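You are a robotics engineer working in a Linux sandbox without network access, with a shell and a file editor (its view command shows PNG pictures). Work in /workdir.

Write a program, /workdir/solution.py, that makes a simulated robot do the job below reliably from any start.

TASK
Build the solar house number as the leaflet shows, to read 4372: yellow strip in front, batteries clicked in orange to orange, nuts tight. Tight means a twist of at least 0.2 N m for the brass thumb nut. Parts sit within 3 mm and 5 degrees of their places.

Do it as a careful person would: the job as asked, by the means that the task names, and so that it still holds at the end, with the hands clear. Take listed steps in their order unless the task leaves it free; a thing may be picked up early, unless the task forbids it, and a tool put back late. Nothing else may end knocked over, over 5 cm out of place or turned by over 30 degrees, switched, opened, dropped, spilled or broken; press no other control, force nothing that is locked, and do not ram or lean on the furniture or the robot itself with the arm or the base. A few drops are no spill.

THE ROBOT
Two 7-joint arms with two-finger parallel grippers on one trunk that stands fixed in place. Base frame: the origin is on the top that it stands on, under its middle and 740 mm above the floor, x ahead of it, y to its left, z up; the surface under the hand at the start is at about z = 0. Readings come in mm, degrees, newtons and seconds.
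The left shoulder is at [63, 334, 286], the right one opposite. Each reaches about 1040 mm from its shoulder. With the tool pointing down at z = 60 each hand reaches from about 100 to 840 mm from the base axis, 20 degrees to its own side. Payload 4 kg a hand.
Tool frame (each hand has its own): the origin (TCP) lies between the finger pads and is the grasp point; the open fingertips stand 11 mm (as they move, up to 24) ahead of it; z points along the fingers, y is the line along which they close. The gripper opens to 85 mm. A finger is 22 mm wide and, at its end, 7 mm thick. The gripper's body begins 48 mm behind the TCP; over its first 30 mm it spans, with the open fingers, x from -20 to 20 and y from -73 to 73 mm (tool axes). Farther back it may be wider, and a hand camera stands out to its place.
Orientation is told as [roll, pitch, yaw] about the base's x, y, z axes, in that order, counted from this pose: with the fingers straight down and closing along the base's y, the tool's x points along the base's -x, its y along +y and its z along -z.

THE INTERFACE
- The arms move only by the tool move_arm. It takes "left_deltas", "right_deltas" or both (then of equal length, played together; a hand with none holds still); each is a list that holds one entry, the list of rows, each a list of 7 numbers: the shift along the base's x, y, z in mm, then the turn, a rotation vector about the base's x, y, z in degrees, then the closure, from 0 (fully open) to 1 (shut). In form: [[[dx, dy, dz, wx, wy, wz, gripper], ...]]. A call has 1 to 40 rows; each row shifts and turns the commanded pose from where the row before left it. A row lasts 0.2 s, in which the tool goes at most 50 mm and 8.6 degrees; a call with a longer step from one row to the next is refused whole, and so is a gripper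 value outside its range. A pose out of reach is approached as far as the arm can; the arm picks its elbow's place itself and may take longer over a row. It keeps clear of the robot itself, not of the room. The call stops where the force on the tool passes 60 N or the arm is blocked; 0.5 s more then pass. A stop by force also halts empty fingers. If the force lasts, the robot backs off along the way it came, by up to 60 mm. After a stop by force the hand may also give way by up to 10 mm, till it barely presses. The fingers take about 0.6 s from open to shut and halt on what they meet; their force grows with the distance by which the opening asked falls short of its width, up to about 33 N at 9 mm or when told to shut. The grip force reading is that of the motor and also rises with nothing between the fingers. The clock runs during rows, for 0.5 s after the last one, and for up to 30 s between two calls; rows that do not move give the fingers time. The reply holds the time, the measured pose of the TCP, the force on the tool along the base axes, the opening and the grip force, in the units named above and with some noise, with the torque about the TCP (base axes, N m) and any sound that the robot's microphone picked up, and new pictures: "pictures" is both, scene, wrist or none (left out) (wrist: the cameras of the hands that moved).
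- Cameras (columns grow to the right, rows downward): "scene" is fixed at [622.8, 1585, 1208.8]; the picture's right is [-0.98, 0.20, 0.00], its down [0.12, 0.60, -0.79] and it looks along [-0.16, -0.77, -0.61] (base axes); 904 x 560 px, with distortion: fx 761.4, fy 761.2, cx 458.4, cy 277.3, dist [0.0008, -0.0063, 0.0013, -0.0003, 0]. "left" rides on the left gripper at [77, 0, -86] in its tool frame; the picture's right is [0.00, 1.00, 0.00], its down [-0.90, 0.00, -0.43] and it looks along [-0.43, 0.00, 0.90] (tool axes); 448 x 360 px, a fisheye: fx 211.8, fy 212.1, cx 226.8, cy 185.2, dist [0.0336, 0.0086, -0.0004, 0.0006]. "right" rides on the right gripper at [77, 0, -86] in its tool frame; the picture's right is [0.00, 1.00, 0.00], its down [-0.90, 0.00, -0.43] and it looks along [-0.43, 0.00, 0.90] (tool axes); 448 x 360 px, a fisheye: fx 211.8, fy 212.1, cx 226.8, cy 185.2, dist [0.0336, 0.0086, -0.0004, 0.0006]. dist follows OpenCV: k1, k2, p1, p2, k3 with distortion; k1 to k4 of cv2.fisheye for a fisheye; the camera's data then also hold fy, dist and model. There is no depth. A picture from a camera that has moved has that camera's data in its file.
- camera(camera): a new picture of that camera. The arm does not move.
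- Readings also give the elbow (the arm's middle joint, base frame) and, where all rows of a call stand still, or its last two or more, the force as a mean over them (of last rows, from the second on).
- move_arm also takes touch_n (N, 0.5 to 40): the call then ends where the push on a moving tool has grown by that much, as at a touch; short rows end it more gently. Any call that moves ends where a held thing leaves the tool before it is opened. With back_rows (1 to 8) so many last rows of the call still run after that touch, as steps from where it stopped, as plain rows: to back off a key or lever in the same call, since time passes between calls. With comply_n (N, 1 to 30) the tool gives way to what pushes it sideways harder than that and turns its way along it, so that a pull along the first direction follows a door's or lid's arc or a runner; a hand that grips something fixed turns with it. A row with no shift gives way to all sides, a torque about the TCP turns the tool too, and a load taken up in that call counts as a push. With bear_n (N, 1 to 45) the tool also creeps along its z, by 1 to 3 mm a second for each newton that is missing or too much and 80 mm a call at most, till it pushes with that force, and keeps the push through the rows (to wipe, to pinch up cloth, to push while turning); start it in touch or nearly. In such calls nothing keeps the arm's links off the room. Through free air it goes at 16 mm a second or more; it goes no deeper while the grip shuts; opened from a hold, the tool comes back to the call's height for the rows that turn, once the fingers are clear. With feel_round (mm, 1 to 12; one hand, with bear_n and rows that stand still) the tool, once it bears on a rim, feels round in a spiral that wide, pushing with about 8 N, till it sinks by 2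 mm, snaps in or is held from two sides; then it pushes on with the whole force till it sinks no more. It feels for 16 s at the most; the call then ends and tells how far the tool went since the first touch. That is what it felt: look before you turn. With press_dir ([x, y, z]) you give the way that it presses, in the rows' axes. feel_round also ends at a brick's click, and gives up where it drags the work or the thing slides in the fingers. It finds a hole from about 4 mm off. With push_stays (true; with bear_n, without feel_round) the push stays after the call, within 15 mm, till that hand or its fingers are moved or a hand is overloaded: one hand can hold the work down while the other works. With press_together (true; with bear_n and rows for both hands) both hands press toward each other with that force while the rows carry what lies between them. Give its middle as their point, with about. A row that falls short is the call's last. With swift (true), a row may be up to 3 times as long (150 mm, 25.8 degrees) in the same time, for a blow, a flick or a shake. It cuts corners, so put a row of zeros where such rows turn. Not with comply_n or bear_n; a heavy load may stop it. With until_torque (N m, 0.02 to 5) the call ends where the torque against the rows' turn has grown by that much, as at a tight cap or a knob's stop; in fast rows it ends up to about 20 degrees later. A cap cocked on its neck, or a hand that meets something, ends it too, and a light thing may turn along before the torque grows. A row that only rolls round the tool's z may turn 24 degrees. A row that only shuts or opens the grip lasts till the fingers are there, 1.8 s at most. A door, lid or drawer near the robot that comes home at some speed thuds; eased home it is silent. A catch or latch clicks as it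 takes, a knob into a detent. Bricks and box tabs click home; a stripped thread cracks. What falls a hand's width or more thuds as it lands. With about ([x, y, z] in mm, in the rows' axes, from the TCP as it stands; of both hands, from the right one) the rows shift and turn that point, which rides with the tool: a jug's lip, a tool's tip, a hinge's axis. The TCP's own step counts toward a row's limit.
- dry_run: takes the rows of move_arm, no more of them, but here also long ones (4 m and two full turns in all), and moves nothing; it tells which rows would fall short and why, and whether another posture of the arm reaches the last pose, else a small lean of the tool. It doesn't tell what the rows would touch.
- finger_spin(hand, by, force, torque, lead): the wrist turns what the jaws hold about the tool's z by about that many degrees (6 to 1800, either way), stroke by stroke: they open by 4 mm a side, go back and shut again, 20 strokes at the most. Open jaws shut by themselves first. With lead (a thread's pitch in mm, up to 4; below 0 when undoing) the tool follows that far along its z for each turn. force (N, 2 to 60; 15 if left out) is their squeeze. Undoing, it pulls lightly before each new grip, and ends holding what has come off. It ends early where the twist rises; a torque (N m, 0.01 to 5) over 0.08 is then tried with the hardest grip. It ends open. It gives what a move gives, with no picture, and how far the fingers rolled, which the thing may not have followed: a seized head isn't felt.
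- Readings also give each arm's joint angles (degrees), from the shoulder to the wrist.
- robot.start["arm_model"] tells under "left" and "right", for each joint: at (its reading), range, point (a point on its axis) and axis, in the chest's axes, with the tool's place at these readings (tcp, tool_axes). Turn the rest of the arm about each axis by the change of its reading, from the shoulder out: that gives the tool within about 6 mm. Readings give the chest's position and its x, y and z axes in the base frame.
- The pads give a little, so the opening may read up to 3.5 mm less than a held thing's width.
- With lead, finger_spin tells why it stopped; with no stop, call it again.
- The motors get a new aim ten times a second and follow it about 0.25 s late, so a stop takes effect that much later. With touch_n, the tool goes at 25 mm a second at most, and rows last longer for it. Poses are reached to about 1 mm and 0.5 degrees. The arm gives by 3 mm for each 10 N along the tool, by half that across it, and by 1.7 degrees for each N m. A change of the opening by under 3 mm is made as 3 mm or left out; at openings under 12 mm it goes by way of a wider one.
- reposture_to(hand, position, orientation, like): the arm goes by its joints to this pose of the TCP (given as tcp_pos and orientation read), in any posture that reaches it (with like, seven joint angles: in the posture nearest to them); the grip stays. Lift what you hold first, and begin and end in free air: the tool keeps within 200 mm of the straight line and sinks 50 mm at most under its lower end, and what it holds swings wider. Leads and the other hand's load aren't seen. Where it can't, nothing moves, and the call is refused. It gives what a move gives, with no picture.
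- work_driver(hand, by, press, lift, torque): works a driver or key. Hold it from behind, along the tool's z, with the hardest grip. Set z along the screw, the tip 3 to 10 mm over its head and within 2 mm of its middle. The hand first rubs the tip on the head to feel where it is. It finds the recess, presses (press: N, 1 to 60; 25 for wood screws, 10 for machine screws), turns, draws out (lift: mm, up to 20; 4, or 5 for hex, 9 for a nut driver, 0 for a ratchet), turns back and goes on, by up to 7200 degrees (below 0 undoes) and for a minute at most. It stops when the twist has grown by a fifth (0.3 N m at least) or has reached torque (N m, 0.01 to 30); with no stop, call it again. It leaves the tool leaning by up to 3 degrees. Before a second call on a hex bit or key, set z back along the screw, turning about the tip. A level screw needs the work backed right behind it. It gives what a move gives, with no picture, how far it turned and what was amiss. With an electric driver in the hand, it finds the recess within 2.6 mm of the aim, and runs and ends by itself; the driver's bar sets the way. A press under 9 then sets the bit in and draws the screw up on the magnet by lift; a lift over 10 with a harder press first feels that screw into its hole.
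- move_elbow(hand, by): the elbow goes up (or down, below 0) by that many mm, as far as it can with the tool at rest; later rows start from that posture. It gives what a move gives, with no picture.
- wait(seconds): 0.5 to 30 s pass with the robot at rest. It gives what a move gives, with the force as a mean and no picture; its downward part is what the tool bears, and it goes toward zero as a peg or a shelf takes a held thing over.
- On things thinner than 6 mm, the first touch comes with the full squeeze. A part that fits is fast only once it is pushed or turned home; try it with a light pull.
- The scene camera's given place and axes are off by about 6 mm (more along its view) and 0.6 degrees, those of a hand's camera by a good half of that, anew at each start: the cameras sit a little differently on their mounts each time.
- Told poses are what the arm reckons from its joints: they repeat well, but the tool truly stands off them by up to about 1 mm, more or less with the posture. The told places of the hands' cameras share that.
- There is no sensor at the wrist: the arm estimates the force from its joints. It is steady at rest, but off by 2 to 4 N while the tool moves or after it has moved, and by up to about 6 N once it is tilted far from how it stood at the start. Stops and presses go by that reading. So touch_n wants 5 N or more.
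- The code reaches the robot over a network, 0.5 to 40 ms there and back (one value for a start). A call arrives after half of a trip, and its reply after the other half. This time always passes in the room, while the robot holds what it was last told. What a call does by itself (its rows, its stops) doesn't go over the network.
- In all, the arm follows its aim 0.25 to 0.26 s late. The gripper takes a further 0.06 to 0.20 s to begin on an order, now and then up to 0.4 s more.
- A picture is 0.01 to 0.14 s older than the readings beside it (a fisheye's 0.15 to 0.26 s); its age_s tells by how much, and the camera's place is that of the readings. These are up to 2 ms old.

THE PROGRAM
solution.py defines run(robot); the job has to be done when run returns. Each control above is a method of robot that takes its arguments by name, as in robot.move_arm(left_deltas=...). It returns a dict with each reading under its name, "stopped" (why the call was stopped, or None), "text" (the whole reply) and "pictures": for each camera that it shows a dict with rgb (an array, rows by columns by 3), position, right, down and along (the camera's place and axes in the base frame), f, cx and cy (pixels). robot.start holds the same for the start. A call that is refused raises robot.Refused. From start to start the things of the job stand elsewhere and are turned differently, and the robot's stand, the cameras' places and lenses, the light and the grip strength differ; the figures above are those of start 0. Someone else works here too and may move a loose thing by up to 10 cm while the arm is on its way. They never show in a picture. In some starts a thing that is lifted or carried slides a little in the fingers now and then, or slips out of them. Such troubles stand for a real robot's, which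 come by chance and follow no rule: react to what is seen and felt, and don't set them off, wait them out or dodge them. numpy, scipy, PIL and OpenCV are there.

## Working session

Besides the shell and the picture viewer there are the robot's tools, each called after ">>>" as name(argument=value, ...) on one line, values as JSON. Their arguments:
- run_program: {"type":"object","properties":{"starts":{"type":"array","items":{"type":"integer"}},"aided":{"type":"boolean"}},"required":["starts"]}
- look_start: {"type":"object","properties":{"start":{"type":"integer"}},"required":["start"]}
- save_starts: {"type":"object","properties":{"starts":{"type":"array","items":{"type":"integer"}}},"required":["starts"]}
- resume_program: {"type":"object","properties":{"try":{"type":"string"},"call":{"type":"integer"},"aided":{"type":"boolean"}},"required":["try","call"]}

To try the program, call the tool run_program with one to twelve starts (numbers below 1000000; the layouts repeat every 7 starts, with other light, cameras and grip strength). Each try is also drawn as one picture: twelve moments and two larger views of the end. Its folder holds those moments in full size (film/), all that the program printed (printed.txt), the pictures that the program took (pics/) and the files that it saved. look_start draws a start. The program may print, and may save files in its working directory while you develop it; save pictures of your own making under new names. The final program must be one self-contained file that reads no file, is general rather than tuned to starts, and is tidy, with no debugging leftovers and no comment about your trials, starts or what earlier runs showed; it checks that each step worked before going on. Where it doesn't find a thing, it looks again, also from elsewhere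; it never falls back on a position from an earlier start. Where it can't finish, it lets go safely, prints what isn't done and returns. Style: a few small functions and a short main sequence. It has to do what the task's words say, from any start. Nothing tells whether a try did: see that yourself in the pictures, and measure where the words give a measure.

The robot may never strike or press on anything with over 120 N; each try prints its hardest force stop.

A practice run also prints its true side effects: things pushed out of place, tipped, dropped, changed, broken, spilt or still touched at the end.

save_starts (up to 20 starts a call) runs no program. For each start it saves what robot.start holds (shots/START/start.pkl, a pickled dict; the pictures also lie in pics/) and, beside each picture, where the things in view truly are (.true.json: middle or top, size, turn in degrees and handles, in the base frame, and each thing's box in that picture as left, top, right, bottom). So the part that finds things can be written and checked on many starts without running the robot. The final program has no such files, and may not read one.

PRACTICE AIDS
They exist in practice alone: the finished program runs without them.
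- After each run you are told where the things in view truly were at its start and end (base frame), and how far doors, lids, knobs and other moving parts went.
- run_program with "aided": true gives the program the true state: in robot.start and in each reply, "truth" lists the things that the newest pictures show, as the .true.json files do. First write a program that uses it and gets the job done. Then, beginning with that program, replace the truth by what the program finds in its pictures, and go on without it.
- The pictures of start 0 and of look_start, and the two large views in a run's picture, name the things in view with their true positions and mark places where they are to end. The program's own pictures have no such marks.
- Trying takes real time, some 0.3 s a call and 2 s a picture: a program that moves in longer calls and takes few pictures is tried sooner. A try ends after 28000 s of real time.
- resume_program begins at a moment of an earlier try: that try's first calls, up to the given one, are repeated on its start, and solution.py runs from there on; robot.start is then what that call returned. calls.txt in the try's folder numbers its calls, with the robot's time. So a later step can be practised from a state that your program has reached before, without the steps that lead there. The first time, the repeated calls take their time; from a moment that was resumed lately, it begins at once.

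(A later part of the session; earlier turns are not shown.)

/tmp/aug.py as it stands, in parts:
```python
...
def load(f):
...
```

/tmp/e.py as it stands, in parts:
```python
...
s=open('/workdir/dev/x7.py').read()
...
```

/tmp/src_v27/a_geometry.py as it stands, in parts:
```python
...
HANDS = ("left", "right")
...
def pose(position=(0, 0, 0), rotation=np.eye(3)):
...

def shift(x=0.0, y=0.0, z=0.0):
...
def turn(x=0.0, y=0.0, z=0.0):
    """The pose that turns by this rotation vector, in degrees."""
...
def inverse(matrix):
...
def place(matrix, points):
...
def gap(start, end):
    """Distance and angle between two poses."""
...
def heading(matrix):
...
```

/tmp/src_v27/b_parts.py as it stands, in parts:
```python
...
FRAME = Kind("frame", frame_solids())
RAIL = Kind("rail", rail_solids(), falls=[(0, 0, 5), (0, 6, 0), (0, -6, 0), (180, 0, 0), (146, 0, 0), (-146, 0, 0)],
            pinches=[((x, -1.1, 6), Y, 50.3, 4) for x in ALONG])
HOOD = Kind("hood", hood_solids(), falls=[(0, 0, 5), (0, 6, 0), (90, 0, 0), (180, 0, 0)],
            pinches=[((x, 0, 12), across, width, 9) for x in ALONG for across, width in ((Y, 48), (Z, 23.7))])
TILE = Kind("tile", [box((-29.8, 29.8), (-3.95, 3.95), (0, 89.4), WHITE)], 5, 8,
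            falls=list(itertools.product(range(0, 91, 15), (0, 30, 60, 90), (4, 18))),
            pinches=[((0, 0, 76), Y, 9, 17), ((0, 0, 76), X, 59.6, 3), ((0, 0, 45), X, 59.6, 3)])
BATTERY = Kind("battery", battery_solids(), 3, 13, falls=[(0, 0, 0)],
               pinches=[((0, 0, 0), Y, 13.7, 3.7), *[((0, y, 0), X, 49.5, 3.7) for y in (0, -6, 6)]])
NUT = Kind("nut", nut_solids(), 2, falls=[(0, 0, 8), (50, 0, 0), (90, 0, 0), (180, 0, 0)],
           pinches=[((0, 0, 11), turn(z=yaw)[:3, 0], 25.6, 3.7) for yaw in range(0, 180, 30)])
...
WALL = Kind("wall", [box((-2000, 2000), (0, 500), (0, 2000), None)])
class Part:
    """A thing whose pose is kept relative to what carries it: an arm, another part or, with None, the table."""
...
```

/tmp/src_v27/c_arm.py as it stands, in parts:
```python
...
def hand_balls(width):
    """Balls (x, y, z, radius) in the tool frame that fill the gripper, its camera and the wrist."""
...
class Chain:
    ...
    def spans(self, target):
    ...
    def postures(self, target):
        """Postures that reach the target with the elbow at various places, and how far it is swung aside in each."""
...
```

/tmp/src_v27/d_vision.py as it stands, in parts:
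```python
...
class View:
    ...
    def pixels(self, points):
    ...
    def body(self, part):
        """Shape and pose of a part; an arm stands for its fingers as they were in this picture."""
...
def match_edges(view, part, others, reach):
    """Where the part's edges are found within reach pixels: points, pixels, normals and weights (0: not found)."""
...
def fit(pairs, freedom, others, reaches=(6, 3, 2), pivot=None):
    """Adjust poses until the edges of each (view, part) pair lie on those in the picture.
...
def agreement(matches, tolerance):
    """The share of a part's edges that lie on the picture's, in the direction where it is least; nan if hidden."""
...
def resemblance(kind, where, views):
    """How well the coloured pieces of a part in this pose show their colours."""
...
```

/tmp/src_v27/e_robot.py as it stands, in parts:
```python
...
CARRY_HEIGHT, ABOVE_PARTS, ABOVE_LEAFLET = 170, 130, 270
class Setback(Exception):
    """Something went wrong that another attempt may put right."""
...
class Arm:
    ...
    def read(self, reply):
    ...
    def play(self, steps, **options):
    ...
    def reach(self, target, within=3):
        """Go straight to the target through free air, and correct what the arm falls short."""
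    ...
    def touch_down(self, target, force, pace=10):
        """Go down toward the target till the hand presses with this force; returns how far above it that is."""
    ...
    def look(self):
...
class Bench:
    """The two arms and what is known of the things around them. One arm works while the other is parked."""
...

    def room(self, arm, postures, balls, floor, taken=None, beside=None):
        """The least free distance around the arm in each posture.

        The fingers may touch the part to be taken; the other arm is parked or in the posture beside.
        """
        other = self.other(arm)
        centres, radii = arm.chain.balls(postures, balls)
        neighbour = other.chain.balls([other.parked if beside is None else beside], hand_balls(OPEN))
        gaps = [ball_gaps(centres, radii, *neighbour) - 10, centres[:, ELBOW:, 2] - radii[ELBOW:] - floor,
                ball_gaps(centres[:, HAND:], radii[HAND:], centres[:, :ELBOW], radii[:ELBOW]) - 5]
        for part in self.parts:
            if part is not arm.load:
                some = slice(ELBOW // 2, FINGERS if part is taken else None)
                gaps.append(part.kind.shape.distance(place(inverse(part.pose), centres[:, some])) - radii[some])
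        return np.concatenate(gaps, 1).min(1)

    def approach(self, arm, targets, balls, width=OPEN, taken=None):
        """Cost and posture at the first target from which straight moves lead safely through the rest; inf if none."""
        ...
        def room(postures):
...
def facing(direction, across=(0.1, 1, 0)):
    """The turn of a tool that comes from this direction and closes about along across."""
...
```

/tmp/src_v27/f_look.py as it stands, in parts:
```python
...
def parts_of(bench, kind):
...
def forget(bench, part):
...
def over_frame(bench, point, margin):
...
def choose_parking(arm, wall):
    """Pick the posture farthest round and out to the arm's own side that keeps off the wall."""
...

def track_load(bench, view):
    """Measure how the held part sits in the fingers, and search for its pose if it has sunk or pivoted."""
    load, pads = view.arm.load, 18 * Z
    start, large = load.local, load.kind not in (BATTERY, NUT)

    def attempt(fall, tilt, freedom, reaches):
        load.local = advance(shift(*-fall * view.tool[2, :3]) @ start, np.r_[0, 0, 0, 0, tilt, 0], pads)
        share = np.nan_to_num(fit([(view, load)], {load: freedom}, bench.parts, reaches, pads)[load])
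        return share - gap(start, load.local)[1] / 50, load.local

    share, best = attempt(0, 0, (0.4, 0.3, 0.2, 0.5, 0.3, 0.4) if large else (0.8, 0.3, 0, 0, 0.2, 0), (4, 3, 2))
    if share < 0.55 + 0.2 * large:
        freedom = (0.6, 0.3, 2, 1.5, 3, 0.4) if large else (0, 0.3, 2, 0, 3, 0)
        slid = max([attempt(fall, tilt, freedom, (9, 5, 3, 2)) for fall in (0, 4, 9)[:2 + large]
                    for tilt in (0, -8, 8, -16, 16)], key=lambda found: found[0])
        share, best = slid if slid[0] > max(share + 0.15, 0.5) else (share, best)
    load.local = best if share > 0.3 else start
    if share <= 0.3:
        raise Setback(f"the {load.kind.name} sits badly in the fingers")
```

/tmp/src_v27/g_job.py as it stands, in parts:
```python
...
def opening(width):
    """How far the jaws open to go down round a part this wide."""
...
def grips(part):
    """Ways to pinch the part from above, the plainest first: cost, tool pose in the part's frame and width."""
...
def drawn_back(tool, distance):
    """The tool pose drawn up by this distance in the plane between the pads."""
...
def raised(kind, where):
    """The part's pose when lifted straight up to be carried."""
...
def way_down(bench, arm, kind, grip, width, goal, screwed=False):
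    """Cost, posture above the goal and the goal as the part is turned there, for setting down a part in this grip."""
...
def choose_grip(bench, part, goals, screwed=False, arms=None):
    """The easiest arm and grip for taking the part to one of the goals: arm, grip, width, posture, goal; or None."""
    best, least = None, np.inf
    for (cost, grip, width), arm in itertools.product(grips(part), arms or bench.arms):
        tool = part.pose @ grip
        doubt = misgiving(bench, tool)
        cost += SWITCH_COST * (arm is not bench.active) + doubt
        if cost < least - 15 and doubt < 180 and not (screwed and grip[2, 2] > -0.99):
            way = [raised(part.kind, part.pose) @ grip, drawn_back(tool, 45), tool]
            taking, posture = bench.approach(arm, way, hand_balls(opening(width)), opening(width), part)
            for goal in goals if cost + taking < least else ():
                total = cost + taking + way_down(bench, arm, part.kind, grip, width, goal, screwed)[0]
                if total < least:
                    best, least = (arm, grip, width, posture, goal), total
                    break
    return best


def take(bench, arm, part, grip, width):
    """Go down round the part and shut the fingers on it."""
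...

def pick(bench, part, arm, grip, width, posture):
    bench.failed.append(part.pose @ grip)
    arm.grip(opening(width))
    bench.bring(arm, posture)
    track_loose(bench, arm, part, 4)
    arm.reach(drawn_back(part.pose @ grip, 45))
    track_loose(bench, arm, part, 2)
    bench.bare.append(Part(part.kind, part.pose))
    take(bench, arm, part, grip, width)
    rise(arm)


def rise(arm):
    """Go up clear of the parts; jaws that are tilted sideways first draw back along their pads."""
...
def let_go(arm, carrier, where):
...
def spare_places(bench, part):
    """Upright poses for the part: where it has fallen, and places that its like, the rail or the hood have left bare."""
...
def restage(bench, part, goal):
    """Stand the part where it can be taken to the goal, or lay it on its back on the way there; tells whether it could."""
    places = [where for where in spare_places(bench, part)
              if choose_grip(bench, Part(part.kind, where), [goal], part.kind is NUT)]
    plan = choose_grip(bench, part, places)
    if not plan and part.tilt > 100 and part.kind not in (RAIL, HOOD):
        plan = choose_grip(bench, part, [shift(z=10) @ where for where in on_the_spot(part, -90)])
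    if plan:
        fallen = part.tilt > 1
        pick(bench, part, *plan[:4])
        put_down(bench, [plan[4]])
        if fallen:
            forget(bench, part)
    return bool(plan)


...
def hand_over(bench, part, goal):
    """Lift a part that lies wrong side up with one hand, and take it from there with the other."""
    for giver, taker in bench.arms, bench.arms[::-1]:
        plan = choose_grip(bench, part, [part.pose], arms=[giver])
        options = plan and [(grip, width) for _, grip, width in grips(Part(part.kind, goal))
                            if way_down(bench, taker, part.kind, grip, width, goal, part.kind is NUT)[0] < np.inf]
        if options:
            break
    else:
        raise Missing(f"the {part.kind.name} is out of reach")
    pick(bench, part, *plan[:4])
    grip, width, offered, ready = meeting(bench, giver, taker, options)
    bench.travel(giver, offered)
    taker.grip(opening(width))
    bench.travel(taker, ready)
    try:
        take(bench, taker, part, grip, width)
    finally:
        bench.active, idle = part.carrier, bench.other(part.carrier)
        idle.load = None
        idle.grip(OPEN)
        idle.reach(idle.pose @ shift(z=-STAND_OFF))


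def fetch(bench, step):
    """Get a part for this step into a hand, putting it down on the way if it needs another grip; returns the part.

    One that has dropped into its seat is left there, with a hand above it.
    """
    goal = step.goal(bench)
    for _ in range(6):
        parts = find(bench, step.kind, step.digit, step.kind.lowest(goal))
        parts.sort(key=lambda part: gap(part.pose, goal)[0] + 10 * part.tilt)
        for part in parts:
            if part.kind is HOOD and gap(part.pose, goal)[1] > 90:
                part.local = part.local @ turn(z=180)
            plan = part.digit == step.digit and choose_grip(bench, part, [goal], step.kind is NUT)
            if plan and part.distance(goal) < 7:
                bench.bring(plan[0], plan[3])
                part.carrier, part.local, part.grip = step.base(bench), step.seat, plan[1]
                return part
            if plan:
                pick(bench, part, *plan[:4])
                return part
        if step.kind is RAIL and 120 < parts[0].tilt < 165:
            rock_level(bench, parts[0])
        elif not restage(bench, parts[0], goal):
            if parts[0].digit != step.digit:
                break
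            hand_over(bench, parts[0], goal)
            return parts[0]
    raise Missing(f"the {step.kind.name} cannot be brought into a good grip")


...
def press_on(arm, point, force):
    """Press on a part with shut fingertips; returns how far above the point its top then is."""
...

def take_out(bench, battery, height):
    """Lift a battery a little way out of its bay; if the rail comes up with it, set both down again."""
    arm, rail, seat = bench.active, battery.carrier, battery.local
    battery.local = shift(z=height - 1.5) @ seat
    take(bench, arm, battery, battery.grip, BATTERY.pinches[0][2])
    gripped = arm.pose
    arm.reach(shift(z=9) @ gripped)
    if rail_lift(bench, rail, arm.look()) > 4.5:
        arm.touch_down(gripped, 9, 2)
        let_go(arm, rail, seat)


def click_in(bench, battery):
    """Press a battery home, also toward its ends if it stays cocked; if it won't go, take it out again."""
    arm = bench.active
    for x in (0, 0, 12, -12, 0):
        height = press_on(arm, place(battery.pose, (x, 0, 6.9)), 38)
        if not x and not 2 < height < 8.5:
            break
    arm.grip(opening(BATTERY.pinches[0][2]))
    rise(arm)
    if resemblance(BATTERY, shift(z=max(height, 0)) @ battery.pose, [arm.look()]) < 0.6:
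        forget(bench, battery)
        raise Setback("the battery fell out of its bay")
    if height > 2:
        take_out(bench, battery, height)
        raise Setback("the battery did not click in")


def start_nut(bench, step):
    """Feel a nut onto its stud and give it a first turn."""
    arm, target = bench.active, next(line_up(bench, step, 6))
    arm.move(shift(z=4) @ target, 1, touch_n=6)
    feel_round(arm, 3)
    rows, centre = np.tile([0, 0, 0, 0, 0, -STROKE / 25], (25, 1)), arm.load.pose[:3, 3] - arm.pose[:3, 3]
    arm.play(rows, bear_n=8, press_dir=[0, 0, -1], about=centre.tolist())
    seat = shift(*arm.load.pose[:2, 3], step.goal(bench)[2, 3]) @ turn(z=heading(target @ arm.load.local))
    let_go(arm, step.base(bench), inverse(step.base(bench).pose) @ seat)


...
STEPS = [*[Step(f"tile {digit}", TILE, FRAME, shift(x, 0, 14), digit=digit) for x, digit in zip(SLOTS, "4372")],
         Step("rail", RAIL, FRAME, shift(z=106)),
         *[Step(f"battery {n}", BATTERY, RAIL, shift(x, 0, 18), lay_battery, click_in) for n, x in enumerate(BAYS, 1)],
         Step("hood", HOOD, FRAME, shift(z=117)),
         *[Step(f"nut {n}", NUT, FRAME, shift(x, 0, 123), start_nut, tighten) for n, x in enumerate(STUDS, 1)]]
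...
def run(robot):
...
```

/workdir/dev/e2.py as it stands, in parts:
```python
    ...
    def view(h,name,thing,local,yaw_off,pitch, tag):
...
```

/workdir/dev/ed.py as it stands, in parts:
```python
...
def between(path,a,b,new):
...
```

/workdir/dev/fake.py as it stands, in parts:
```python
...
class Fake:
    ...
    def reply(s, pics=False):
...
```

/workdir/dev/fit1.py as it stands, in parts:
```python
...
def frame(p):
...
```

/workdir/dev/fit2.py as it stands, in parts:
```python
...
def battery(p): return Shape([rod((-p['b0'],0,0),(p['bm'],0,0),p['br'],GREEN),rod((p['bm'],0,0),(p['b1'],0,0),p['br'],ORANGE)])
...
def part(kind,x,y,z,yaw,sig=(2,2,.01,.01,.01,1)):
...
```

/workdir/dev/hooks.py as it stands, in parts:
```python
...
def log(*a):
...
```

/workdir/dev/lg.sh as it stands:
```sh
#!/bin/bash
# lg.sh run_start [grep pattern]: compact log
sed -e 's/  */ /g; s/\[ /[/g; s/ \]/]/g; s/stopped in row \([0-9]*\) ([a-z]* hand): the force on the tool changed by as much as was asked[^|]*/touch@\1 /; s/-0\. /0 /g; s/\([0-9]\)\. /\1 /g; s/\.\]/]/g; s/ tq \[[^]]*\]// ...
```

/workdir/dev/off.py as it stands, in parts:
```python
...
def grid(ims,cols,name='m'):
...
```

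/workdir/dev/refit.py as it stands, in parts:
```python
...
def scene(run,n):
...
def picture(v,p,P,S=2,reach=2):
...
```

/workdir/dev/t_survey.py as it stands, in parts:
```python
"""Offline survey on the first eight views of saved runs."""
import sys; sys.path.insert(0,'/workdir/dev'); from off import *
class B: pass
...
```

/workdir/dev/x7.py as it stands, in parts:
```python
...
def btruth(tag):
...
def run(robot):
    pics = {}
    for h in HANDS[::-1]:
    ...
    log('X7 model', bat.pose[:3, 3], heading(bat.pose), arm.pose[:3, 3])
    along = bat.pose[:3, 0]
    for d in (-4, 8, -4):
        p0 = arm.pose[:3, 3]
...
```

```bash
cd /workdir; cat > dev/planoff.py <<'E'
"""A bench with the kinematic stand-in, in the state of a saved view."""
import sys; sys.path.insert(0,'/workdir/dev'); from refit import *
from fake import Fake
def bench_at(run,n):
    v,P=scene(run,n); start=int(run.split('start')[1])%7
    r=Fake(globals(),start); b=Bench(r); b.parts=P; b.floor=ABOVE_PARTS; b.frame=parts_of(b,FRAME)[0]
    A=dict(zip(HANDS,b.arms))
    for a in b.arms: choose_parking(a,parts_of(b,WALL)[0]); r.q[a.hand]=a.parked
    r.q[v.d['hand']]=v.d['joints']; b.active=A[v.d['hand']]
    for a in b.arms: a.read(r.reply())
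    for p in P:
        if isinstance(p.carrier,OffArm): p.carrier=b.active; b.active.load=p
    b.bare=[Part(p.kind,p.pose) for p in scene(run,12)[1] if p.kind in (RAIL,HOOD,NUT,BATTERY,TILE)]
    return b
E
cat > /tmp/a.py <<'E'
import sys; sys.path.insert(0,'/workdir/dev'); from planoff import *
b=bench_at('037_start78',66)
nut=Part(NUT,shift(459,344,123)@turn(z=147)); b.parts.append(nut)
print(place(inverse(b.frame.pose),nut.middle))
goal=STEPS[-2].goal(b)
print(choose_grip(b,nut,[goal],True))
for cost,grip,width in grips(nut)[:12:3]:
    tool=nut.pose@grip
    for arm in b.arms:
        way=[raised(NUT,nut.pose)@grip,drawn_back(tool,45),tool]
        P,sw=arm.chain.postures(way[0])
        print(arm.hand,round(cost),[arm.chain.spans(t) for t in way],len(P),b.room(arm,P,hand_balls(opening(width)),b.floor).max() if len(P) else None,b.approach(arm,way,hand_balls(opening(width)),opening(width),nut)[0],way_down(b,arm,NUT,grip,width,goal,True)[0])
E
OMP_NUM_THREADS=1 python3 /tmp/a.py
```

```text
[-136.62   -2.33  131.  ]
None
left 13 [np.True_, np.True_, np.True_] 10 39.21665810090787 14.758460470732194 inf
right 13 [np.False_, np.False_, np.False_] 0 None inf inf
left 13 [np.True_, np.True_, np.True_] 12 39.20699850788476 6.27320881689307 inf
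right 13 [np.False_, np.False_, np.False_] 0 None inf inf
left 13 [np.True_, np.True_, np.True_] 12 39.20695640021624 inf inf
right 13 [np.False_, np.False_, np.False_] 0 None inf inf
left 13 [np.True_, np.True_, np.True_] 10 39.206986327718866 68.61605898165871 inf
right 13 [np.False_, np.False_, np.False_] 0 None inf inf/workdir/src/c_arm.py:92: RuntimeWarning: invalid value encountered in sqrt
  elbow = line * along + np.sqrt(UPPER_ARM ** 2 - along ** 2) * outward
```

```bash
cd /workdir; cat dev/t_load.sh dev/t_load.py dev/t_load_sum.py; for r in runs/*; do f=$(ls $r/v0[2-9]0.pkl 2>/dev/null | head -1); [ -n "$f" ] && python3 -c "
import pickle,sys
d=pickle.load(open('$f','rb')); 
if d['truth']: print('$r'[5:],end=' ')"; done; echo; dev/lg.sh 037_start78 "." 200 | grep -v "route\|touch@" | awk '/===== battery 1/{p=1} /===== battery 2/{p=0} p'
```

```text
#!/bin/bash
cd /workdir; export OMP_NUM_THREADS=1 OPENBLAS_NUM_THREADS=1
ls runs | grep -E "^0(18|19|[23][0-9])_" | grep -E "${2:-.}" > /tmp/tl_runs
python3 dev/t_load.py $(awk 'NR%2' /tmp/tl_runs) > /tmp/tl_a 2>/tmp/tl_err & python3 dev/t_load.py $(awk 'NR%2==0' /tmp/tl_runs) > /tmp/tl_b 2>>/tmp/tl_err; wait; cat /tmp/tl_a /tmp/tl_b > /tmp/tl_$1.json; tail -3 /tmp/tl_err
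"""Chained in-hand tracking over saved runs; writes one line per view to stdout."""
import sys; sys.path.insert(0,'/workdir/dev'); from refit import *
class B: pass
def terr(v,p):
    T=[t for t in v.d['truth'] or [] if p.kind.name in t['name'] and 'rack' not in t['name']]
    if not T: return np.full(4,np.nan)
    c=place(p.pose,[0,0,{'frame':64.5,'rail':11,'hood':12,'tile':45,'battery':0,'nut':8}.get(p.kind.name,0)])
    if p.kind is RAIL: c=c-1.15*p.pose[:3,1]
    t=min(T,key=lambda t:np.linalg.norm(c-t['centre'])); return np.r_[(c-t['centre'])@v.tool[:3,:3],0 if p.kind is BATTERY else p.tilt-t['tilt']]
for run in sys.argv[1:]:
    mine=None
    for f in sorted(glob.glob(f'/workdir/runs/{run}/v*.pkl')):
        n=int(f[-7:-4]); d=pickle.load(open(f,'rb'))
        if not any(isinstance(c,str) for k,l,c,_ in d['state']): mine=None; continue
        v,P=scene(run,n); L=v.arm.load; fr=[p for p in P if p.kind is FRAME][0]
        if abs(place(inverse(fr.pose),L.middle)[1])>(125 if L.kind in (RAIL,HOOD) else 40) or (L.kind is TILE and d['w']>30): continue
        pass; b=B(); b.parts=P; first=mine is None
        if not first: L.local=mine
        before=L.local; e0=terr(v,L); t=time.process_time()
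        try: track_load(b,v); r='ok'
        except Setback: r='BAD'
        mine=L.local; pad=inverse(before)@shift(z=15); s=step_between(before@pad,mine@pad)
        print(json.dumps(dict(run=run,n=n,kind=L.kind.name,first=first,r=r,w=float(d['w']),step=s.round(1).tolist(),e0=e0.round(1).tolist(),e=terr(v,L).round(1).tolist(),cpu=time.process_time()-t)),flush=True)
import sys,json,numpy as np; np.set_printoptions(precision=1,suppress=True,linewidth=200)
R=sorted([json.loads(l) for l in open(f'/tmp/tl_{sys.argv[1]}.json')],key=lambda r:(r['kind'],r['run'],r['n']))
for k in ('tile','rail','hood','battery','nut'):
    A=[r for r in R if r['kind']==k]; E=np.array([r['e'] for r in A]); E=E[~np.isnan(E[:,0])]
    print(k,len(A),'bad',sum(r['r']=='BAD' for r in A),'median',np.median(E,0),'p90',np.percentile(abs(E),90,axis=0),'cpu %.1f'%np.mean([r['cpu'] for r in A]))
    if len(sys.argv)>2 and k in sys.argv[2]:
        last=None
        for r in A:
            big=np.abs(r['step']).max()>1.8; wrong=np.nanmax(np.abs(np.nan_to_num(r['e']))/[2,2,2.5,3])>1
            if (big or wrong or r['r']=='BAD') and not (not big and last==(r['run'],r['n']-1)): print('  ',r['run'].replace('_start','/'),r['n'],'F' if r['first'] else ' ',r['r'],'w%.0f'%r['w'],np.array(r['step']),*(['was',np.array(r['e0']),'now',np.array(r['e']),'WRONG'*int(wrong)] if r['e'][0]==r['e'][0] else []))
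            if big or wrong or r['r']=='BAD': last=(r['run'],r['n'])
018_start2 018_start3 018_start5 019_start1 019_start2 019_start3 019_start5 020_start0 020_start1 020_start2 020_start4 020_start5 020_start6 022_start10 022_start11 022_start12 022_start13 022_start7 022_start8 022_start9 023_start100 023_start101 023_start102 023_start103 023_start104 023_start105 023_start108 023_start110 023_start98 023_start99 026_start42 027_start35 031_start48 032_start53 
[153 t289] ===== battery 1
[153 t289] pick battery right lean 10 [75 31 0 87 -11 60 77]
[158 t298] fit v37 battery 0.90 d[-1.2 1.1 0 0 0 -0.3] 
[160 t300] fit v38 battery 0.89 d[0.4 -1.6 0 0 0 -0.2] 
[167 t313] fit v39 battery 0.84 d[0.1 0 0 0 0 -0] 
[167 t313] fit v39 frame 0.75 d[0 1 0 0 0 0.1] ; rail 0.97 d[-0.1 0.3 -0.2 0 0 -0.2] 
[170 t316] fit v40 battery 0.64 d[-0.1 0.1 0 0 0 -0] 
[170 t316] fit v40 frame 0.85 d[0.2 -0.1 0 0 0 -0.2] ; rail 0.95 d[0.1 -0.3 -0.2 0 0 0] 
[173 t322] touch 9 height 9.21 aside before [0.24 -0.24] after [-0.26 0.36] f [-1.2 1.7 -1.1]
[174 t333] reply right [409.4 292.6 149.8] f [-1.7, -1.2, -2.7] w 13.7 | stopped in row 3 (right hand): it sank and bears again, or is held from two sides; the commanded pose is now t | the right tool
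[180 t342] touch 38 height 6.24 aside before [0.56 -0.25] after [-0.14 -0.35] f [-4.2 -1.4 0.5]
[186 t352] touch 38 height 5.20 aside before [0.11 0.11] after [-1.49 1.81] f [-2 -0.3 0.1]
[192 t362] touch 38 height 2.39 aside before [-0.52 0.08] after [-0.12 0.68] f [-1.7 -2.3 0.1]
[197 t369] touch 38 height 0.01 aside before [0.37 0.12] after [0.17 0.82] f [-1 0.4 -1]
[202 t377] touch 38 height -0.04 aside before [-0.08 -0.18] after [0.22 0.72] f [-0.1 -1.8 -0.9]
```

```bash
cd /workdir; python3 - <<'E'
import sys; sys.path.insert(0,'/workdir/dev'); from ed import *
sub('/workdir/dev/t_load.py',[("        v,P=scene(run,n); L=v.arm.load;","        if not any(isinstance(c,str) and k in os.environ.get('KINDS',k) for k,l,c,_ in d['state']): continue\n        v,P=scene(run,n); L=v.arm.load;"),
("step=s.round(1).tolist(),","step=s.round(1).tolist(),up=v.tool[2,:3].round(3).tolist(),"),
("r='BAD'\n","r='BAD'\n")])
E
time KINDS="battery nut" dev/t_load.sh base "^0(2[0234]|3[037])"; cat > /tmp/sum.py <<'E'
import sys,json,numpy as np; np.set_printoptions(precision=2,suppress=True,linewidth=200)
for name in sys.argv[1:]:
    R=sorted([json.loads(l) for l in open(f'/tmp/tl_{name}.json')],key=lambda r:(r['kind'],r['run'],r['n']))
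    for k in sorted({r['kind'] for r in R}):
        A=[r for r in R if r['kind']==k]; out=[]
        for i,r in enumerate(A):
            if r['first'] and i+1<len(A) and not A[i+1]['first'] and r['e'][0]==r['e'][0]:
                up=np.array(r['up']); h=np.cross([0,1,0],-up)
                out.append([np.dot(e[:3],h) for e in (r['e0'],r['e'],A[i+1]['e'])]+[np.dot(e[:3],up) for e in (r['e0'],r['e'],A[i+1]['e'])]+[r['e0'][1],A[i+1]['e'][1]])
        O=np.array(out); print(name,k,len(A),'bad',sum(r['r']=='BAD' for r in A),'n',len(O),'(h prior,1st,2nd | up prior,1st,2nd | y prior,2nd) cpu %.1f'%np.mean([r['cpu'] for r in A]))
        print('   mean',O.mean(0),'\n   std ',O.std(0),'\n   max ',np.abs(O).max(0))
E
python3 /tmp/sum.py base
```

```text
base battery 402 bad 5 n 20 (h prior,1st,2nd | up prior,1st,2nd | y prior,2nd) cpu 0.2
   mean [-0.36 -0.37 -0.3   0.15  0.23  0.16  0.03  0.26] 
   std  [0.66 0.73 0.63 0.64 0.77 0.68 0.44 0.35] 
   max  [2.2  1.7  1.6  1.9  2.06 1.75 1.2  1.  ]
base nut 192 bad 0 n 11 (h prior,1st,2nd | up prior,1st,2nd | y prior,2nd) cpu 0.1
   mean [0.25 0.16 0.36 0.27 0.27 0.15 0.36 0.38] 
   std  [0.78 0.87 0.9  0.39 0.39 0.37 0.48 0.56] 
   max  [2.3 2.8 3.  1.1 1.1 0.9 1.3 1.8]
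real	1m14.000s
user	1m46.420s
sys	0m10.934s
```

```bash
cd /workdir; time KINDS="tile rail hood" dev/t_load.sh baseL "^0(2[023]|3[7])"; cat > /tmp/e.py <<'E'
import sys; sys.path.insert(0,'/workdir/dev'); from ed import *
s=open('/workdir/src/f_look.py').read(); a=s.index('def track_load(bench, view):')
open('/workdir/src/f_look.py','w').write(s[:a]+'''def track_load(bench, view):
    """Measure how the held part sits in the fingers, and search for its pose if it has sunk or pivoted."""
    load, large = view.arm.load, view.arm.load.kind not in (BATTERY, NUT)
    pads = Part(None, shift(*place(view.tool, 18 * Z)) @ facing(Z, view.tool[:3, 1]))  # between them, with z straight down
    start, others = inverse(pads.pose) @ view.tool @ load.local, [part for part in bench.parts if part is not load]

    def attempt(fall, tilt, freedom, reaches):
        guess = Part(load.kind, shift(z=fall) @ turn(y=tilt) @ start, pads)
        share = np.nan_to_num(fit([(view, guess)], {guess: freedom}, others, reaches, np.zeros(3))[guess])
        return share - gap(start, guess.local)[1] / 50, guess

    share, best = attempt(0, 0, (0.4, 0.3, 0.2, 0.5, 0.3, 0.4) if large else (0.15, 0.3, 1, 0, 0.2, 0), (4, 3, 2))
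    if share < 0.55 + 0.2 * large:
        freedom = (0.6, 0.3, 2, 1.5, 3, 0.4) if large else (0, 0.3, 2, 0, 3, 0)
        slid = max([attempt(fall, tilt, freedom, (9, 5, 3, 2)) for fall in (0, 4, 9)[:2 + large]
                    for tilt in (0, -8, 8, -16, 16)], key=lambda found: found[0])
        share, best = slid if slid[0] > max(share + 0.15, 0.5) else (share, best)
    if share <= 0.3:
        raise Setback(f"the {load.kind.name} sits badly in the fingers")
    load.local = inverse(view.tool) @ best.pose
''')
E
python3 /tmp/e.py;  KINDS="battery nut" dev/t_load.sh g1 "^0(2[0234]|3[037])"; python3 /tmp/sum.py base g1 baseL
```

```text
base battery 402 bad 5 n 20 (h prior,1st,2nd | up prior,1st,2nd | y prior,2nd) cpu 0.2
   mean [-0.36 -0.37 -0.3   0.15  0.23  0.16  0.03  0.26] 
   std  [0.66 0.73 0.63 0.64 0.77 0.68 0.44 0.35] 
   max  [2.2  1.7  1.6  1.9  2.06 1.75 1.2  1.  ]
base nut 192 bad 0 n 11 (h prior,1st,2nd | up prior,1st,2nd | y prior,2nd) cpu 0.1
   mean [0.25 0.16 0.36 0.27 0.27 0.15 0.36 0.38] 
   std  [0.78 0.87 0.9  0.39 0.39 0.37 0.48 0.56] 
   max  [2.3 2.8 3.  1.1 1.1 0.9 1.3 1.8]
g1 battery 402 bad 5 n 20 (h prior,1st,2nd | up prior,1st,2nd | y prior,2nd) cpu 0.2
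   mean [-0.36 -0.31 -0.28  0.15  0.28  0.16  0.03  0.26] 
   std  [0.66 0.7  0.53 0.64 0.76 0.57 0.44 0.34] 
   max  [2.2  2.1  1.2  1.9  2.16 1.73 1.2  1.  ]
g1 nut 192 bad 0 n 11 (h prior,1st,2nd | up prior,1st,2nd | y prior,2nd) cpu 0.1
   mean [0.25 0.19 0.39 0.27 0.34 0.17 0.36 0.36] 
   std  [0.78 0.75 0.67 0.39 0.59 0.62 0.48 0.56] 
   max  [2.3  2.2  2.2  1.1  1.2  1.31 1.3  1.8 ]
baseL hood 39 bad 0 n 7 (h prior,1st,2nd | up prior,1st,2nd | y prior,2nd) cpu 0.2
   mean [ 0.14  0.21  0.47 -0.06 -0.03 -0.14 -0.01 -0.23] 
   std  [0.41 0.43 0.45 0.65 0.64 0.36 0.29 0.44] 
   max  [0.8 0.8 1.1 1.2 1.2 0.8 0.5 0.9]
baseL rail 51 bad 0 n 9 (h prior,1st,2nd | up prior,1st,2nd | y prior,2nd) cpu 0.6
   mean [ 0.11  0.07  0.11  0.58  0.05  0.02  0.13 -0.02] 
   std  [0.64 0.45 0.42 2.03 0.56 0.41 0.49 0.19] 
   max  [1.2  0.93 0.7  5.9  1.08 0.71 0.9  0.3 ]
baseL tile 182 bad 1 n 42 (h prior,1st,2nd | up prior,1st,2nd | y prior,2nd) cpu 0.0
   mean [-0.22  0.01  0.02  0.8   0.18  0.14  0.12  0.01] 
   std  [0.59 0.47 0.38 1.81 0.62 0.67 0.45 0.71] 
   max  [1.91 1.59 0.9  7.8  3.11 3.4  1.6  1.5 ]
real	0m32.406s
user	0m47.842s
sys	0m4.831s
```

```bash
cd /workdir; KINDS="tile rail hood" dev/t_load.sh g1L "^0(2[023]|3[7])"; python3 /tmp/sum.py g1L; cat > /tmp/cmp.py <<'E'
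import sys,json,numpy as np; np.set_printoptions(precision=1,suppress=True,linewidth=200)
A,B=[{(r['run'],r['n']):r for r in map(json.loads,open(f'/tmp/tl_{n}.json'))} for n in sys.argv[1:3]]
for k in sorted(A):
    a,b=A[k],B[k]; up=np.array(a['up']); h=np.cross([0,1,0],-up)
    f=lambda r:np.array([np.dot(r['step'][:3],h),-np.dot(r['step'][:3],up),r['step'][4]])
    if (np.abs(f(a)-f(b))/[1,2,3]).max()>1 or a['r']!=b['r']: print(k,a['kind'],'F'*a['first'],'lean %.0f'%np.degrees(np.arcsin(up[0])),a['r'],f(a),'->',b['r'],f(b),*([np.array(a['e']),np.array(b['e'])] if a['e'][0]==a['e'][0] else []))
E
python3 /tmp/cmp.py base g1; echo; python3 /tmp/cmp.py baseL g1L
```

```text
g1L hood 39 bad 0 n 7 (h prior,1st,2nd | up prior,1st,2nd | y prior,2nd) cpu 0.2
   mean [ 0.14  0.21  0.47 -0.06 -0.03 -0.16 -0.01 -0.23] 
   std  [0.41 0.43 0.45 0.65 0.64 0.37 0.29 0.44] 
   max  [0.8 0.8 1.1 1.2 1.2 0.8 0.5 0.9]
g1L rail 51 bad 0 n 9 (h prior,1st,2nd | up prior,1st,2nd | y prior,2nd) cpu 0.6
   mean [ 0.11  0.08  0.1   0.58  0.04  0.01  0.13 -0.02] 
   std  [0.64 0.46 0.42 2.03 0.54 0.42 0.49 0.19] 
   max  [1.2  0.95 0.7  5.9  0.99 0.71 0.9  0.3 ]
g1L tile 182 bad 2 n 42 (h prior,1st,2nd | up prior,1st,2nd | y prior,2nd) cpu 0.0
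   mean [-0.22  0.01  0.04  0.8   0.2   0.22  0.12  0.01] 
   std  [0.59 0.47 0.38 1.81 0.66 0.71 0.45 0.7 ] 
   max  [1.91 1.59 0.9  7.8  3.11 3.4  1.6  1.5 ]
('020_start1', 42) battery F lean 0 ok [ 1.1 -0.   0. ] -> ok [0.  1.2 0. ] [ 0.5  0.1 -1.   0. ] [-0.5  0.1  0.2  0. ]
('020_start5', 39) battery F lean -0 ok [1. 0. 0.] -> ok [-0.   1.1  0. ] [-1.2 -0.6  0.   0. ] [-2.1 -0.5  1.1  0. ]
('020_start6', 42) battery F lean 0 ok [-1.4 -0.  -0.1] -> ok [ 0.  -1.5 -0.1] [-1.7 -0.1  1.1  0. ] [-0.3 -0.1 -0.4  0. ]
('024_start33', 57) battery F lean 0 ok [-1.9  0.  -0. ] -> ok [-0.  -2.2 -0. ]
('024_start33', 58) battery  lean 0 ok [ 0.2  0.6 -4.5] -> ok [ 0. -0. -0.]
('024_start33', 61) battery F lean 0 ok [-2.5 -0.   0. ] -> ok [-0.4 -5.6 11. ]
('024_start36', 39) battery F lean 10 ok [-1.9  0.3  0. ] -> ok [-0.1 -2.2  0. ]
('024_start36', 49) battery F lean 0 ok [-1.5  0.  -0. ] -> ok [-0.1 -1.6  0. ]
('024_start37', 159) nut F lean 0 ok [-1.3  0.  -0. ] -> ok [-0.1 -1.7  0. ]
('024_start38', 42) battery F lean 13 ok [-2.7  0.6 -0. ] -> ok [-0.1 -4.1 -0. ]
('024_start39', 39) battery F lean 0 ok [-1.4  0.  -0. ] -> ok [-0.2 -1.9 -0. ]
('024_start40', 62) nut F lean -0 ok [1.8 0.  0.1] -> ok [-0.1  3.   0.1]
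('024_start41', 46) battery  lean -10 ok [-3.2 -0.5 -0. ] -> ok [-0.1 -3.1 -0. ]
('024_start41', 75) battery F lean 10 ok [-1.8  0.3 -0. ] -> ok [-0.1 -2.3 -0. ]
('024_start41', 78) battery F lean 12 ok [-2.7  0.6 -0. ] -> ok [-0.2 -4.3 -0.1]
('030_start47', 44) battery F lean 0 ok [ 2. -0.  0.] -> ok [0.1 2.3 0. ]
('030_start50', 42) battery F lean 10 ok [-1.5  0.3  0. ] -> ok [-0.1 -1.9 -0. ]
('030_start52', 104) nut F lean 0 ok [ 1.3 -0.   0.1] -> ok [ 0.   1.6 -0. ]
('030_start53', 56) nut F lean 0 ok [ 1.1 -0.   0.1] -> ok [-0.1  1.9  0. ]
('030_start55', 36) battery  lean 20 ok [ 0. -0.  0.] -> ok [  0.7   0.9 -13.3]
('030_start55', 46) battery  lean -10 ok [ 1.1 -2.3 -1.6] -> ok [-0.  -1.6 -0. ]
('030_start55', 47) battery  lean -8 ok [-0.6 -0.1 -0. ] -> ok [ 0.1 -0.3 -3.5]
('030_start55', 49) battery  lean -8 ok [ 0.6 -0.6 -3.1] -> ok [ 0.  -0.3 -0. ]
('030_start55', 58) battery  lean 0 ok [-0.1 -0.1 -4. ] -> ok [-0.1 -0.8  0. ]
('030_start55', 81) battery  lean -10 ok [ 1.  -1.6 -1.3] -> ok [-0.  -0.3 -0. ]
('033_start59', 49) battery F lean -0 ok [ 1.6  0.  -0.1] -> ok [-0.   2.5 -0.1]
('033_start62', 36) battery  lean 20 ok [-0.7  2.3 -1.4] -> ok [-0.1  0.   0. ]
('033_start62', 38) battery F lean 21 ok [-1.4  0.5  0. ] -> ok [-0.3 -2.6 -0. ]
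('033_start66', 32) battery  lean 10 ok [-0.5  1.7 -4. ] -> ok [ 0. -0.  0.]
('033_start66', 34) battery F lean 14 ok [-1.2  0.3 -0. ] -> ok [-0.1 -1.8 -0. ]
('037_start71', 36) battery  lean 10 ok [ 0. -0.  0.] -> ok [ 0.2  0.3 -4.1]
('037_start76', 40) battery  lean 20 ok [-0.7  2.2 -0.7] -> ok [  0.7   1.2 -13.5]
('037_start76', 42) battery F lean 21 ok [-2.1 -1.9  8.7] -> ok [-0.2 -2.4 -0. ]
('037_start78', 61) nut F lean -0 ok [2.3 0.  0. ] -> ok [0.1 3.6 0. ]

('023_start104', 15) tile F lean -0 ok [-0.6 -2.9 12.5] -> BAD [ 0. -0.  0.] [ 4.2  0.  -3.6  0.9] [ 0.   0.2  0.7 -0.1]
```

```bash
cd /workdir; cat > /tmp/a.py <<'E'
import sys; sys.path.insert(0,'/workdir/dev'); from refit import *
ims=[]
for run,n in (('037_start76',39),('037_start76',40),('030_start55',35),('030_start55',36),('033_start62',35),('033_start62',36)):
    v,P=scene(run,n); L=v.arm.load
    im=picture(v,L,P,8,2); c=(v.pixels(v.body(L)[1][:3,3])*8).astype(int)
    ims.append(im[c[1]-400:c[1]+400,c[0]-150:c[0]+150])
    print(run,n,agreement([(v,L,match_edges(v,L,P,2))],1.3))
grid(ims,6)
E
OMP_NUM_THREADS=1 python3 /tmp/a.py
```

```text
037_start76 39 0.641040186500954
037_start76 40 0.46456693963525075
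030_start55 35 0.7250916763369245
030_start55 36 0.5613972959908385
033_start62 35 0.5603381490692658
033_start62 36 0.47293064795306106
```

View /workdir/v/m.png

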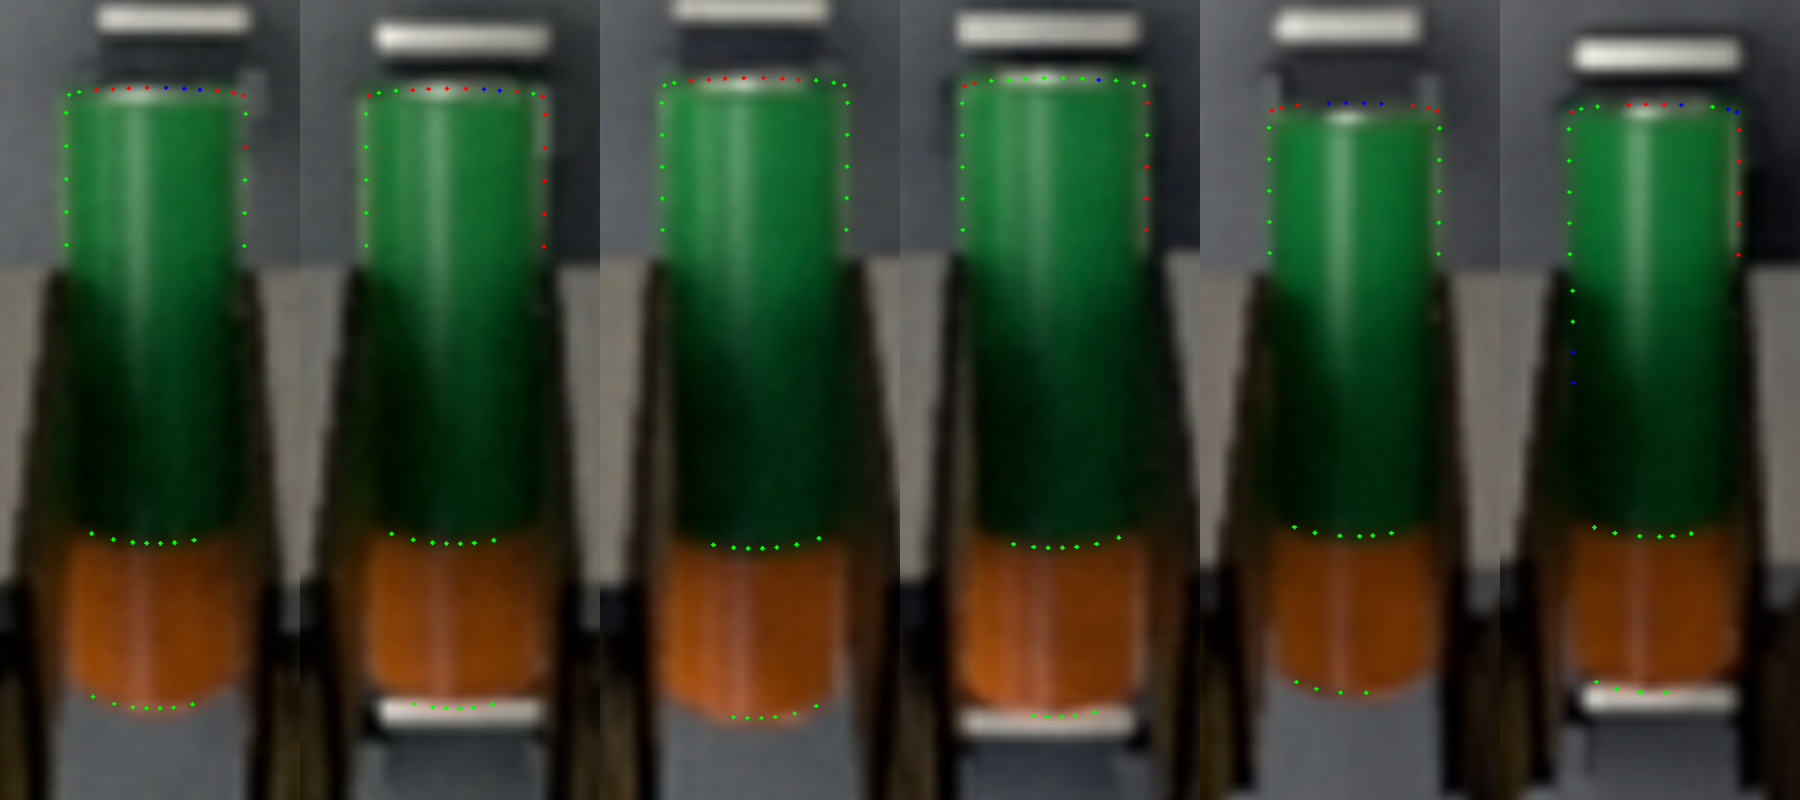

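```bash
cd /workdir; cat > /tmp/e.py <<'E'
import sys; sys.path.insert(0,'/workdir/dev'); from ed import *
sub('/workdir/src/f_look.py',[('    if share < 0.55 + 0.2 * large:','    if share < (0.75 if large else 0.4):')])
sub('/workdir/src/e_robot.py',[('''    def room(self, arm, postures''','''    @contextlib.contextmanager
    def without(self, part):
        """Plan as if this part had been taken away."""
        parts, self.parts = self.parts, [other for other in self.parts if other is not part]
        yield
        self.parts = parts

    def room(self, arm, postures''')])
sub('/workdir/src/g_job.py',[('''                total = cost + taking + way_down(bench, arm, part.kind, grip, width, goal, screwed)[0]
''','''                with bench.without(part):
                    total = cost + taking + way_down(bench, arm, part.kind, grip, width, goal, screwed)[0]
'''),
('''    places = [where for where in spare_places(bench, part)
              if choose_grip(bench, Part(part.kind, where), [goal], part.kind is NUT)]
''','''    with bench.without(part):
        places = [where for where in spare_places(bench, part)
                  if choose_grip(bench, Part(part.kind, where), [goal], part.kind is NUT)]
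'''),
('''        options = plan and [(grip, width) for _, grip, width in grips(Part(part.kind, goal))
                            if way_down(bench, taker, part.kind, grip, width, goal, part.kind is NUT)[0] < np.inf]
''','''        with bench.without(part):
            options = plan and [(grip, width) for _, grip, width in grips(Part(part.kind, goal))
                                if way_down(bench, taker, part.kind, grip, width, goal, part.kind is NUT)[0] < np.inf]
'''),
('''        parts.sort(key=lambda part: gap(part.pose, goal)[0] + 10 * part.tilt)
''','''        parts = [part for part in parts if over_frame(bench, part.middle, 0)] or parts
        parts.sort(key=lambda part: gap(part.pose, goal)[0] + 10 * part.tilt)
''')])
s=open('/workdir/dev/x7.py').read()
a=s.index('    along = bat.pose')
open('/workdir/dev/x10.py','w').write(s[:a]+'''    along = bat.pose[:3, 0]; p0 = arm.pose[:3, 3]
    arm.play([np.zeros(6)] * 2 + [np.r_[along * 0.5, 0, 0, 0]] * 12, bear_n=12, press_dir=[0, 0, -1], pictures='wrist')
    log('X7 went', (arm.pose[:3, 3] - p0) @ bat.pose[:3, :3], 'f', arm.force @ bat.pose[:3, :3]); btruth('stroke')
    h = press_on(arm, place(bat.pose, (0, 0, 6.9)), 38); arm.grip(32); rise(arm); arm.look(); btruth('end')
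''')
E
python3 /tmp/e.py; python3 dev/mkresume.py 037_start76 41 "battery 1" dev/extra0.py dev/x10.py
```

```text
1801 solution.py
call ['201'] t 372.4
```

>>> resume_program(try="037_start76", call=197, aided=true)

```text
start 76: the program ran to its end; ended at 386 s after 13 calls; force stops 0; side effects: none; picture: runs/038_start76/film.png
truly, at the start (base frame, mm): house number frame middle [340.0, 304.0, 65.0], turned -95.0 degrees; number four tile middle [257.0, 585.0, 53.0], turned -89.0 degrees; number three tile middle [148.0, 544.0, 53.0], turned -89.0 degrees; number seven tile middle [255.0, 665.0, 53.0], turned -89.0 degrees; number two tile middle [144.0, 700.0, 53.0], turned -89.0 degrees; lamp rail middle [195.0, 316.0, 11.0], turned -73.0 degrees; solar panel hood middle [379.0, -105.0, 12.0], turned -78.0 degrees; solar light battery middle [113.0, 73.0, 13.0], turned 9.0 degrees; solar light battery middle [120.0, 32.0, 13.0], turned -171.0 degrees; solar light battery middle [126.0, -10.0, 13.0], turned 9.0 degrees; brass thumb nut middle [262.0, -87.0, 8.0], turned -66.0 degrees; brass thumb nut middle [150.0, -129.0, 8.0], turned -104.0 degrees; leaflet middle [618.0, 450.0, 133.0], turned -82.0 degrees; grooved tile rack middle [201.0, 623.0, 11.0], turned -89.0 degrees; number five tile middle [146.0, 622.0, 53.0], turned -89.0 degrees; cell rest middle [120.0, 32.0, 4.0], turned -81.0 degrees
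truly, at the end (base frame, mm): house number frame middle [340.0, 304.0, 65.0], turned -95.0 degrees; number four tile middle [348.0, 406.0, 59.0], turned -94.0 degrees; number three tile middle [342.0, 338.0, 59.0], turned -95.0 degrees; number seven tile middle [337.0, 270.0, 59.0], turned -95.0 degrees; number two tile middle [331.0, 202.0, 59.0], turned -95.0 degrees; lamp rail middle [340.0, 305.0, 117.0], turned -95.0 degrees; solar panel hood middle [379.0, -105.0, 12.0], turned -78.0 degrees; solar light battery middle [347.0, 371.0, 129.0], turned -96.0 degrees; solar light battery middle [120.0, 32.0, 13.0], turned -171.0 degrees; solar light battery middle [126.0, -10.0, 13.0], turned 9.0 degrees; brass thumb nut middle [262.0, -87.0, 8.0], turned -66.0 degrees; brass thumb nut middle [150.0, -129.0, 8.0], turned -104.0 degrees; leaflet middle [618.0, 450.0, 133.0], turned -82.0 degrees; grooved tile rack middle [201.0, 623.0, 11.0], turned -89.0 degrees; number five tile middle [146.0, 622.0, 53.0], turned -89.0 degrees
```

```bash
cd /workdir; dev/lg.sh 038_start76 "." 200; cat runs/038_start76/printed.txt
```

```text
[0 t0] X7 start [('lamp rail', [340.0, 305.0, 117.0], -95.0, 0), ('solar light battery', [347.0, 371.0, 129.0], -96.0, 20)]
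[0 t369] X7 model [346.46 370.67 123.9] -94.71864363119451 [346.9 372.3 161.9]
[1 t372] X7 went [2.18 0.38 -0.9] f [-1.06 -1.69 10.6]
[1 t372] X7 stroke [('lamp rail', [340.0, 305.0, 117.0], -95.0, 0), ('solar light battery', [347.0, 371.0, 129.0], -95.0, 20)]
[6 t379] reply right [347.3 371.6 161.8] f [0.6, -2.8, 3.1] w 0.0 | touch@16 | 
[7 t382] reply right [346.5 372.1 161.7] f [-1.4, -3.2, 3.8] w 0.0 | touch@12 | 
[7 t382] touch 38 height 4.62 aside before [-0.66 0.54] after [0.04 0.04] f [-1.4 -3.2 3.8]
[11 t386] X7 end [('lamp rail', [340.0, 305.0, 117.0], -95.0, 0), ('solar light battery', [347.0, 371.0, 129.0], -96.0, 26)]
```

```bash
cd /workdir; cat > /tmp/e.py <<'E'
import sys; sys.path.insert(0,'/workdir/dev'); from ed import *
G='/workdir/src/g_job.py'
between(G,'def take_out(bench, battery, height):','def start_nut(','''def click_in(bench, battery):
    """Press a battery home, also toward its ends; one that stays cocked has to be taken anew."""
    def press(x):
        return press_on(bench.active, place(battery.pose, (x, 0, 6.9)), 38)

    height, drop = press(0), 0
    if 2 < height < 9:
        drop = press(-12) - press(12)
        height = press(0)
    bench.active.grip(opening(BATTERY.pinches[0][2]))
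    rise(bench.active)
    if height > 9 or resemblance(BATTERY, shift(z=max(height, 0)) @ battery.pose, [bench.active.look()]) < 0.6:
        forget(bench, battery)
        raise Setback("the battery is not in its bay")
    if height > 2:
        cocked = shift(z=np.clip(abs(drop), height - 2.3, height)) @ turn(y=np.degrees(np.arctan(drop / 24)))
        battery.local, battery.carrier = battery.pose @ cocked, None
        raise Setback("the battery did not click in")


''')
sub(G,[('''def pick(bench, part, arm, grip, width, posture):''','''def ease_out(bench, arm):
    """Lift a battery a little way off the rail; if the rail comes up with it, set both down again."""
    gripped, rail = arm.pose, parts_of(bench, RAIL)[0]
    arm.reach(shift(z=9) @ gripped)
    if rail_lift(bench, rail, arm.look()) > 4.5:
        arm.touch_down(gripped, 9, 2)
        let_go(arm, None, shift(*arm.load.middle) @ turn(z=heading(arm.load.pose)))
        raise Setback("the battery is wedged in its bay")


def pick(bench, part, arm, grip, width, posture):'''),
('''    bench.bare.append(Part(part.kind, part.pose))
    take(bench, arm, part, grip, width)
    rise(arm)
''','''    perched = over_frame(bench, part.middle, 0)
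    bench.bare += [] if perched else [Part(part.kind, part.pose)]
    take(bench, arm, part, grip, width)
    if perched and part.kind is BATTERY:
        ease_out(bench, arm)
    rise(arm)
''')])
open('/workdir/dev/x11.py','w').write('''
# ---- rig: go on with a battery that lies in its bay
_restore = restore
def restore(robot):
    b = _restore(robot); bat = [p for p in parts_of(b, BATTERY) if p.carrier is not None][-1]
    bat.local, bat.carrier = bat.pose @ COCKED, None
    b.active.closure = 1.0; b.active.reach(shift(z=25) @ b.active.pose); b.active.grip(32); rise(b.active)
    return b
NSTEPS = 1
_rl = rail_lift
def rail_lift(*a):
    r = _rl(*a); log('X7 lift', r); return r
''')
E
python3 /tmp/e.py; echo "COCKED = shift()" > /tmp/c.py; python3 dev/mkresume.py 037_start76 41 "battery 1" dev/x11.py /tmp/c.py
```

```text
1798 solution.py
call ['201'] t 372.4
```

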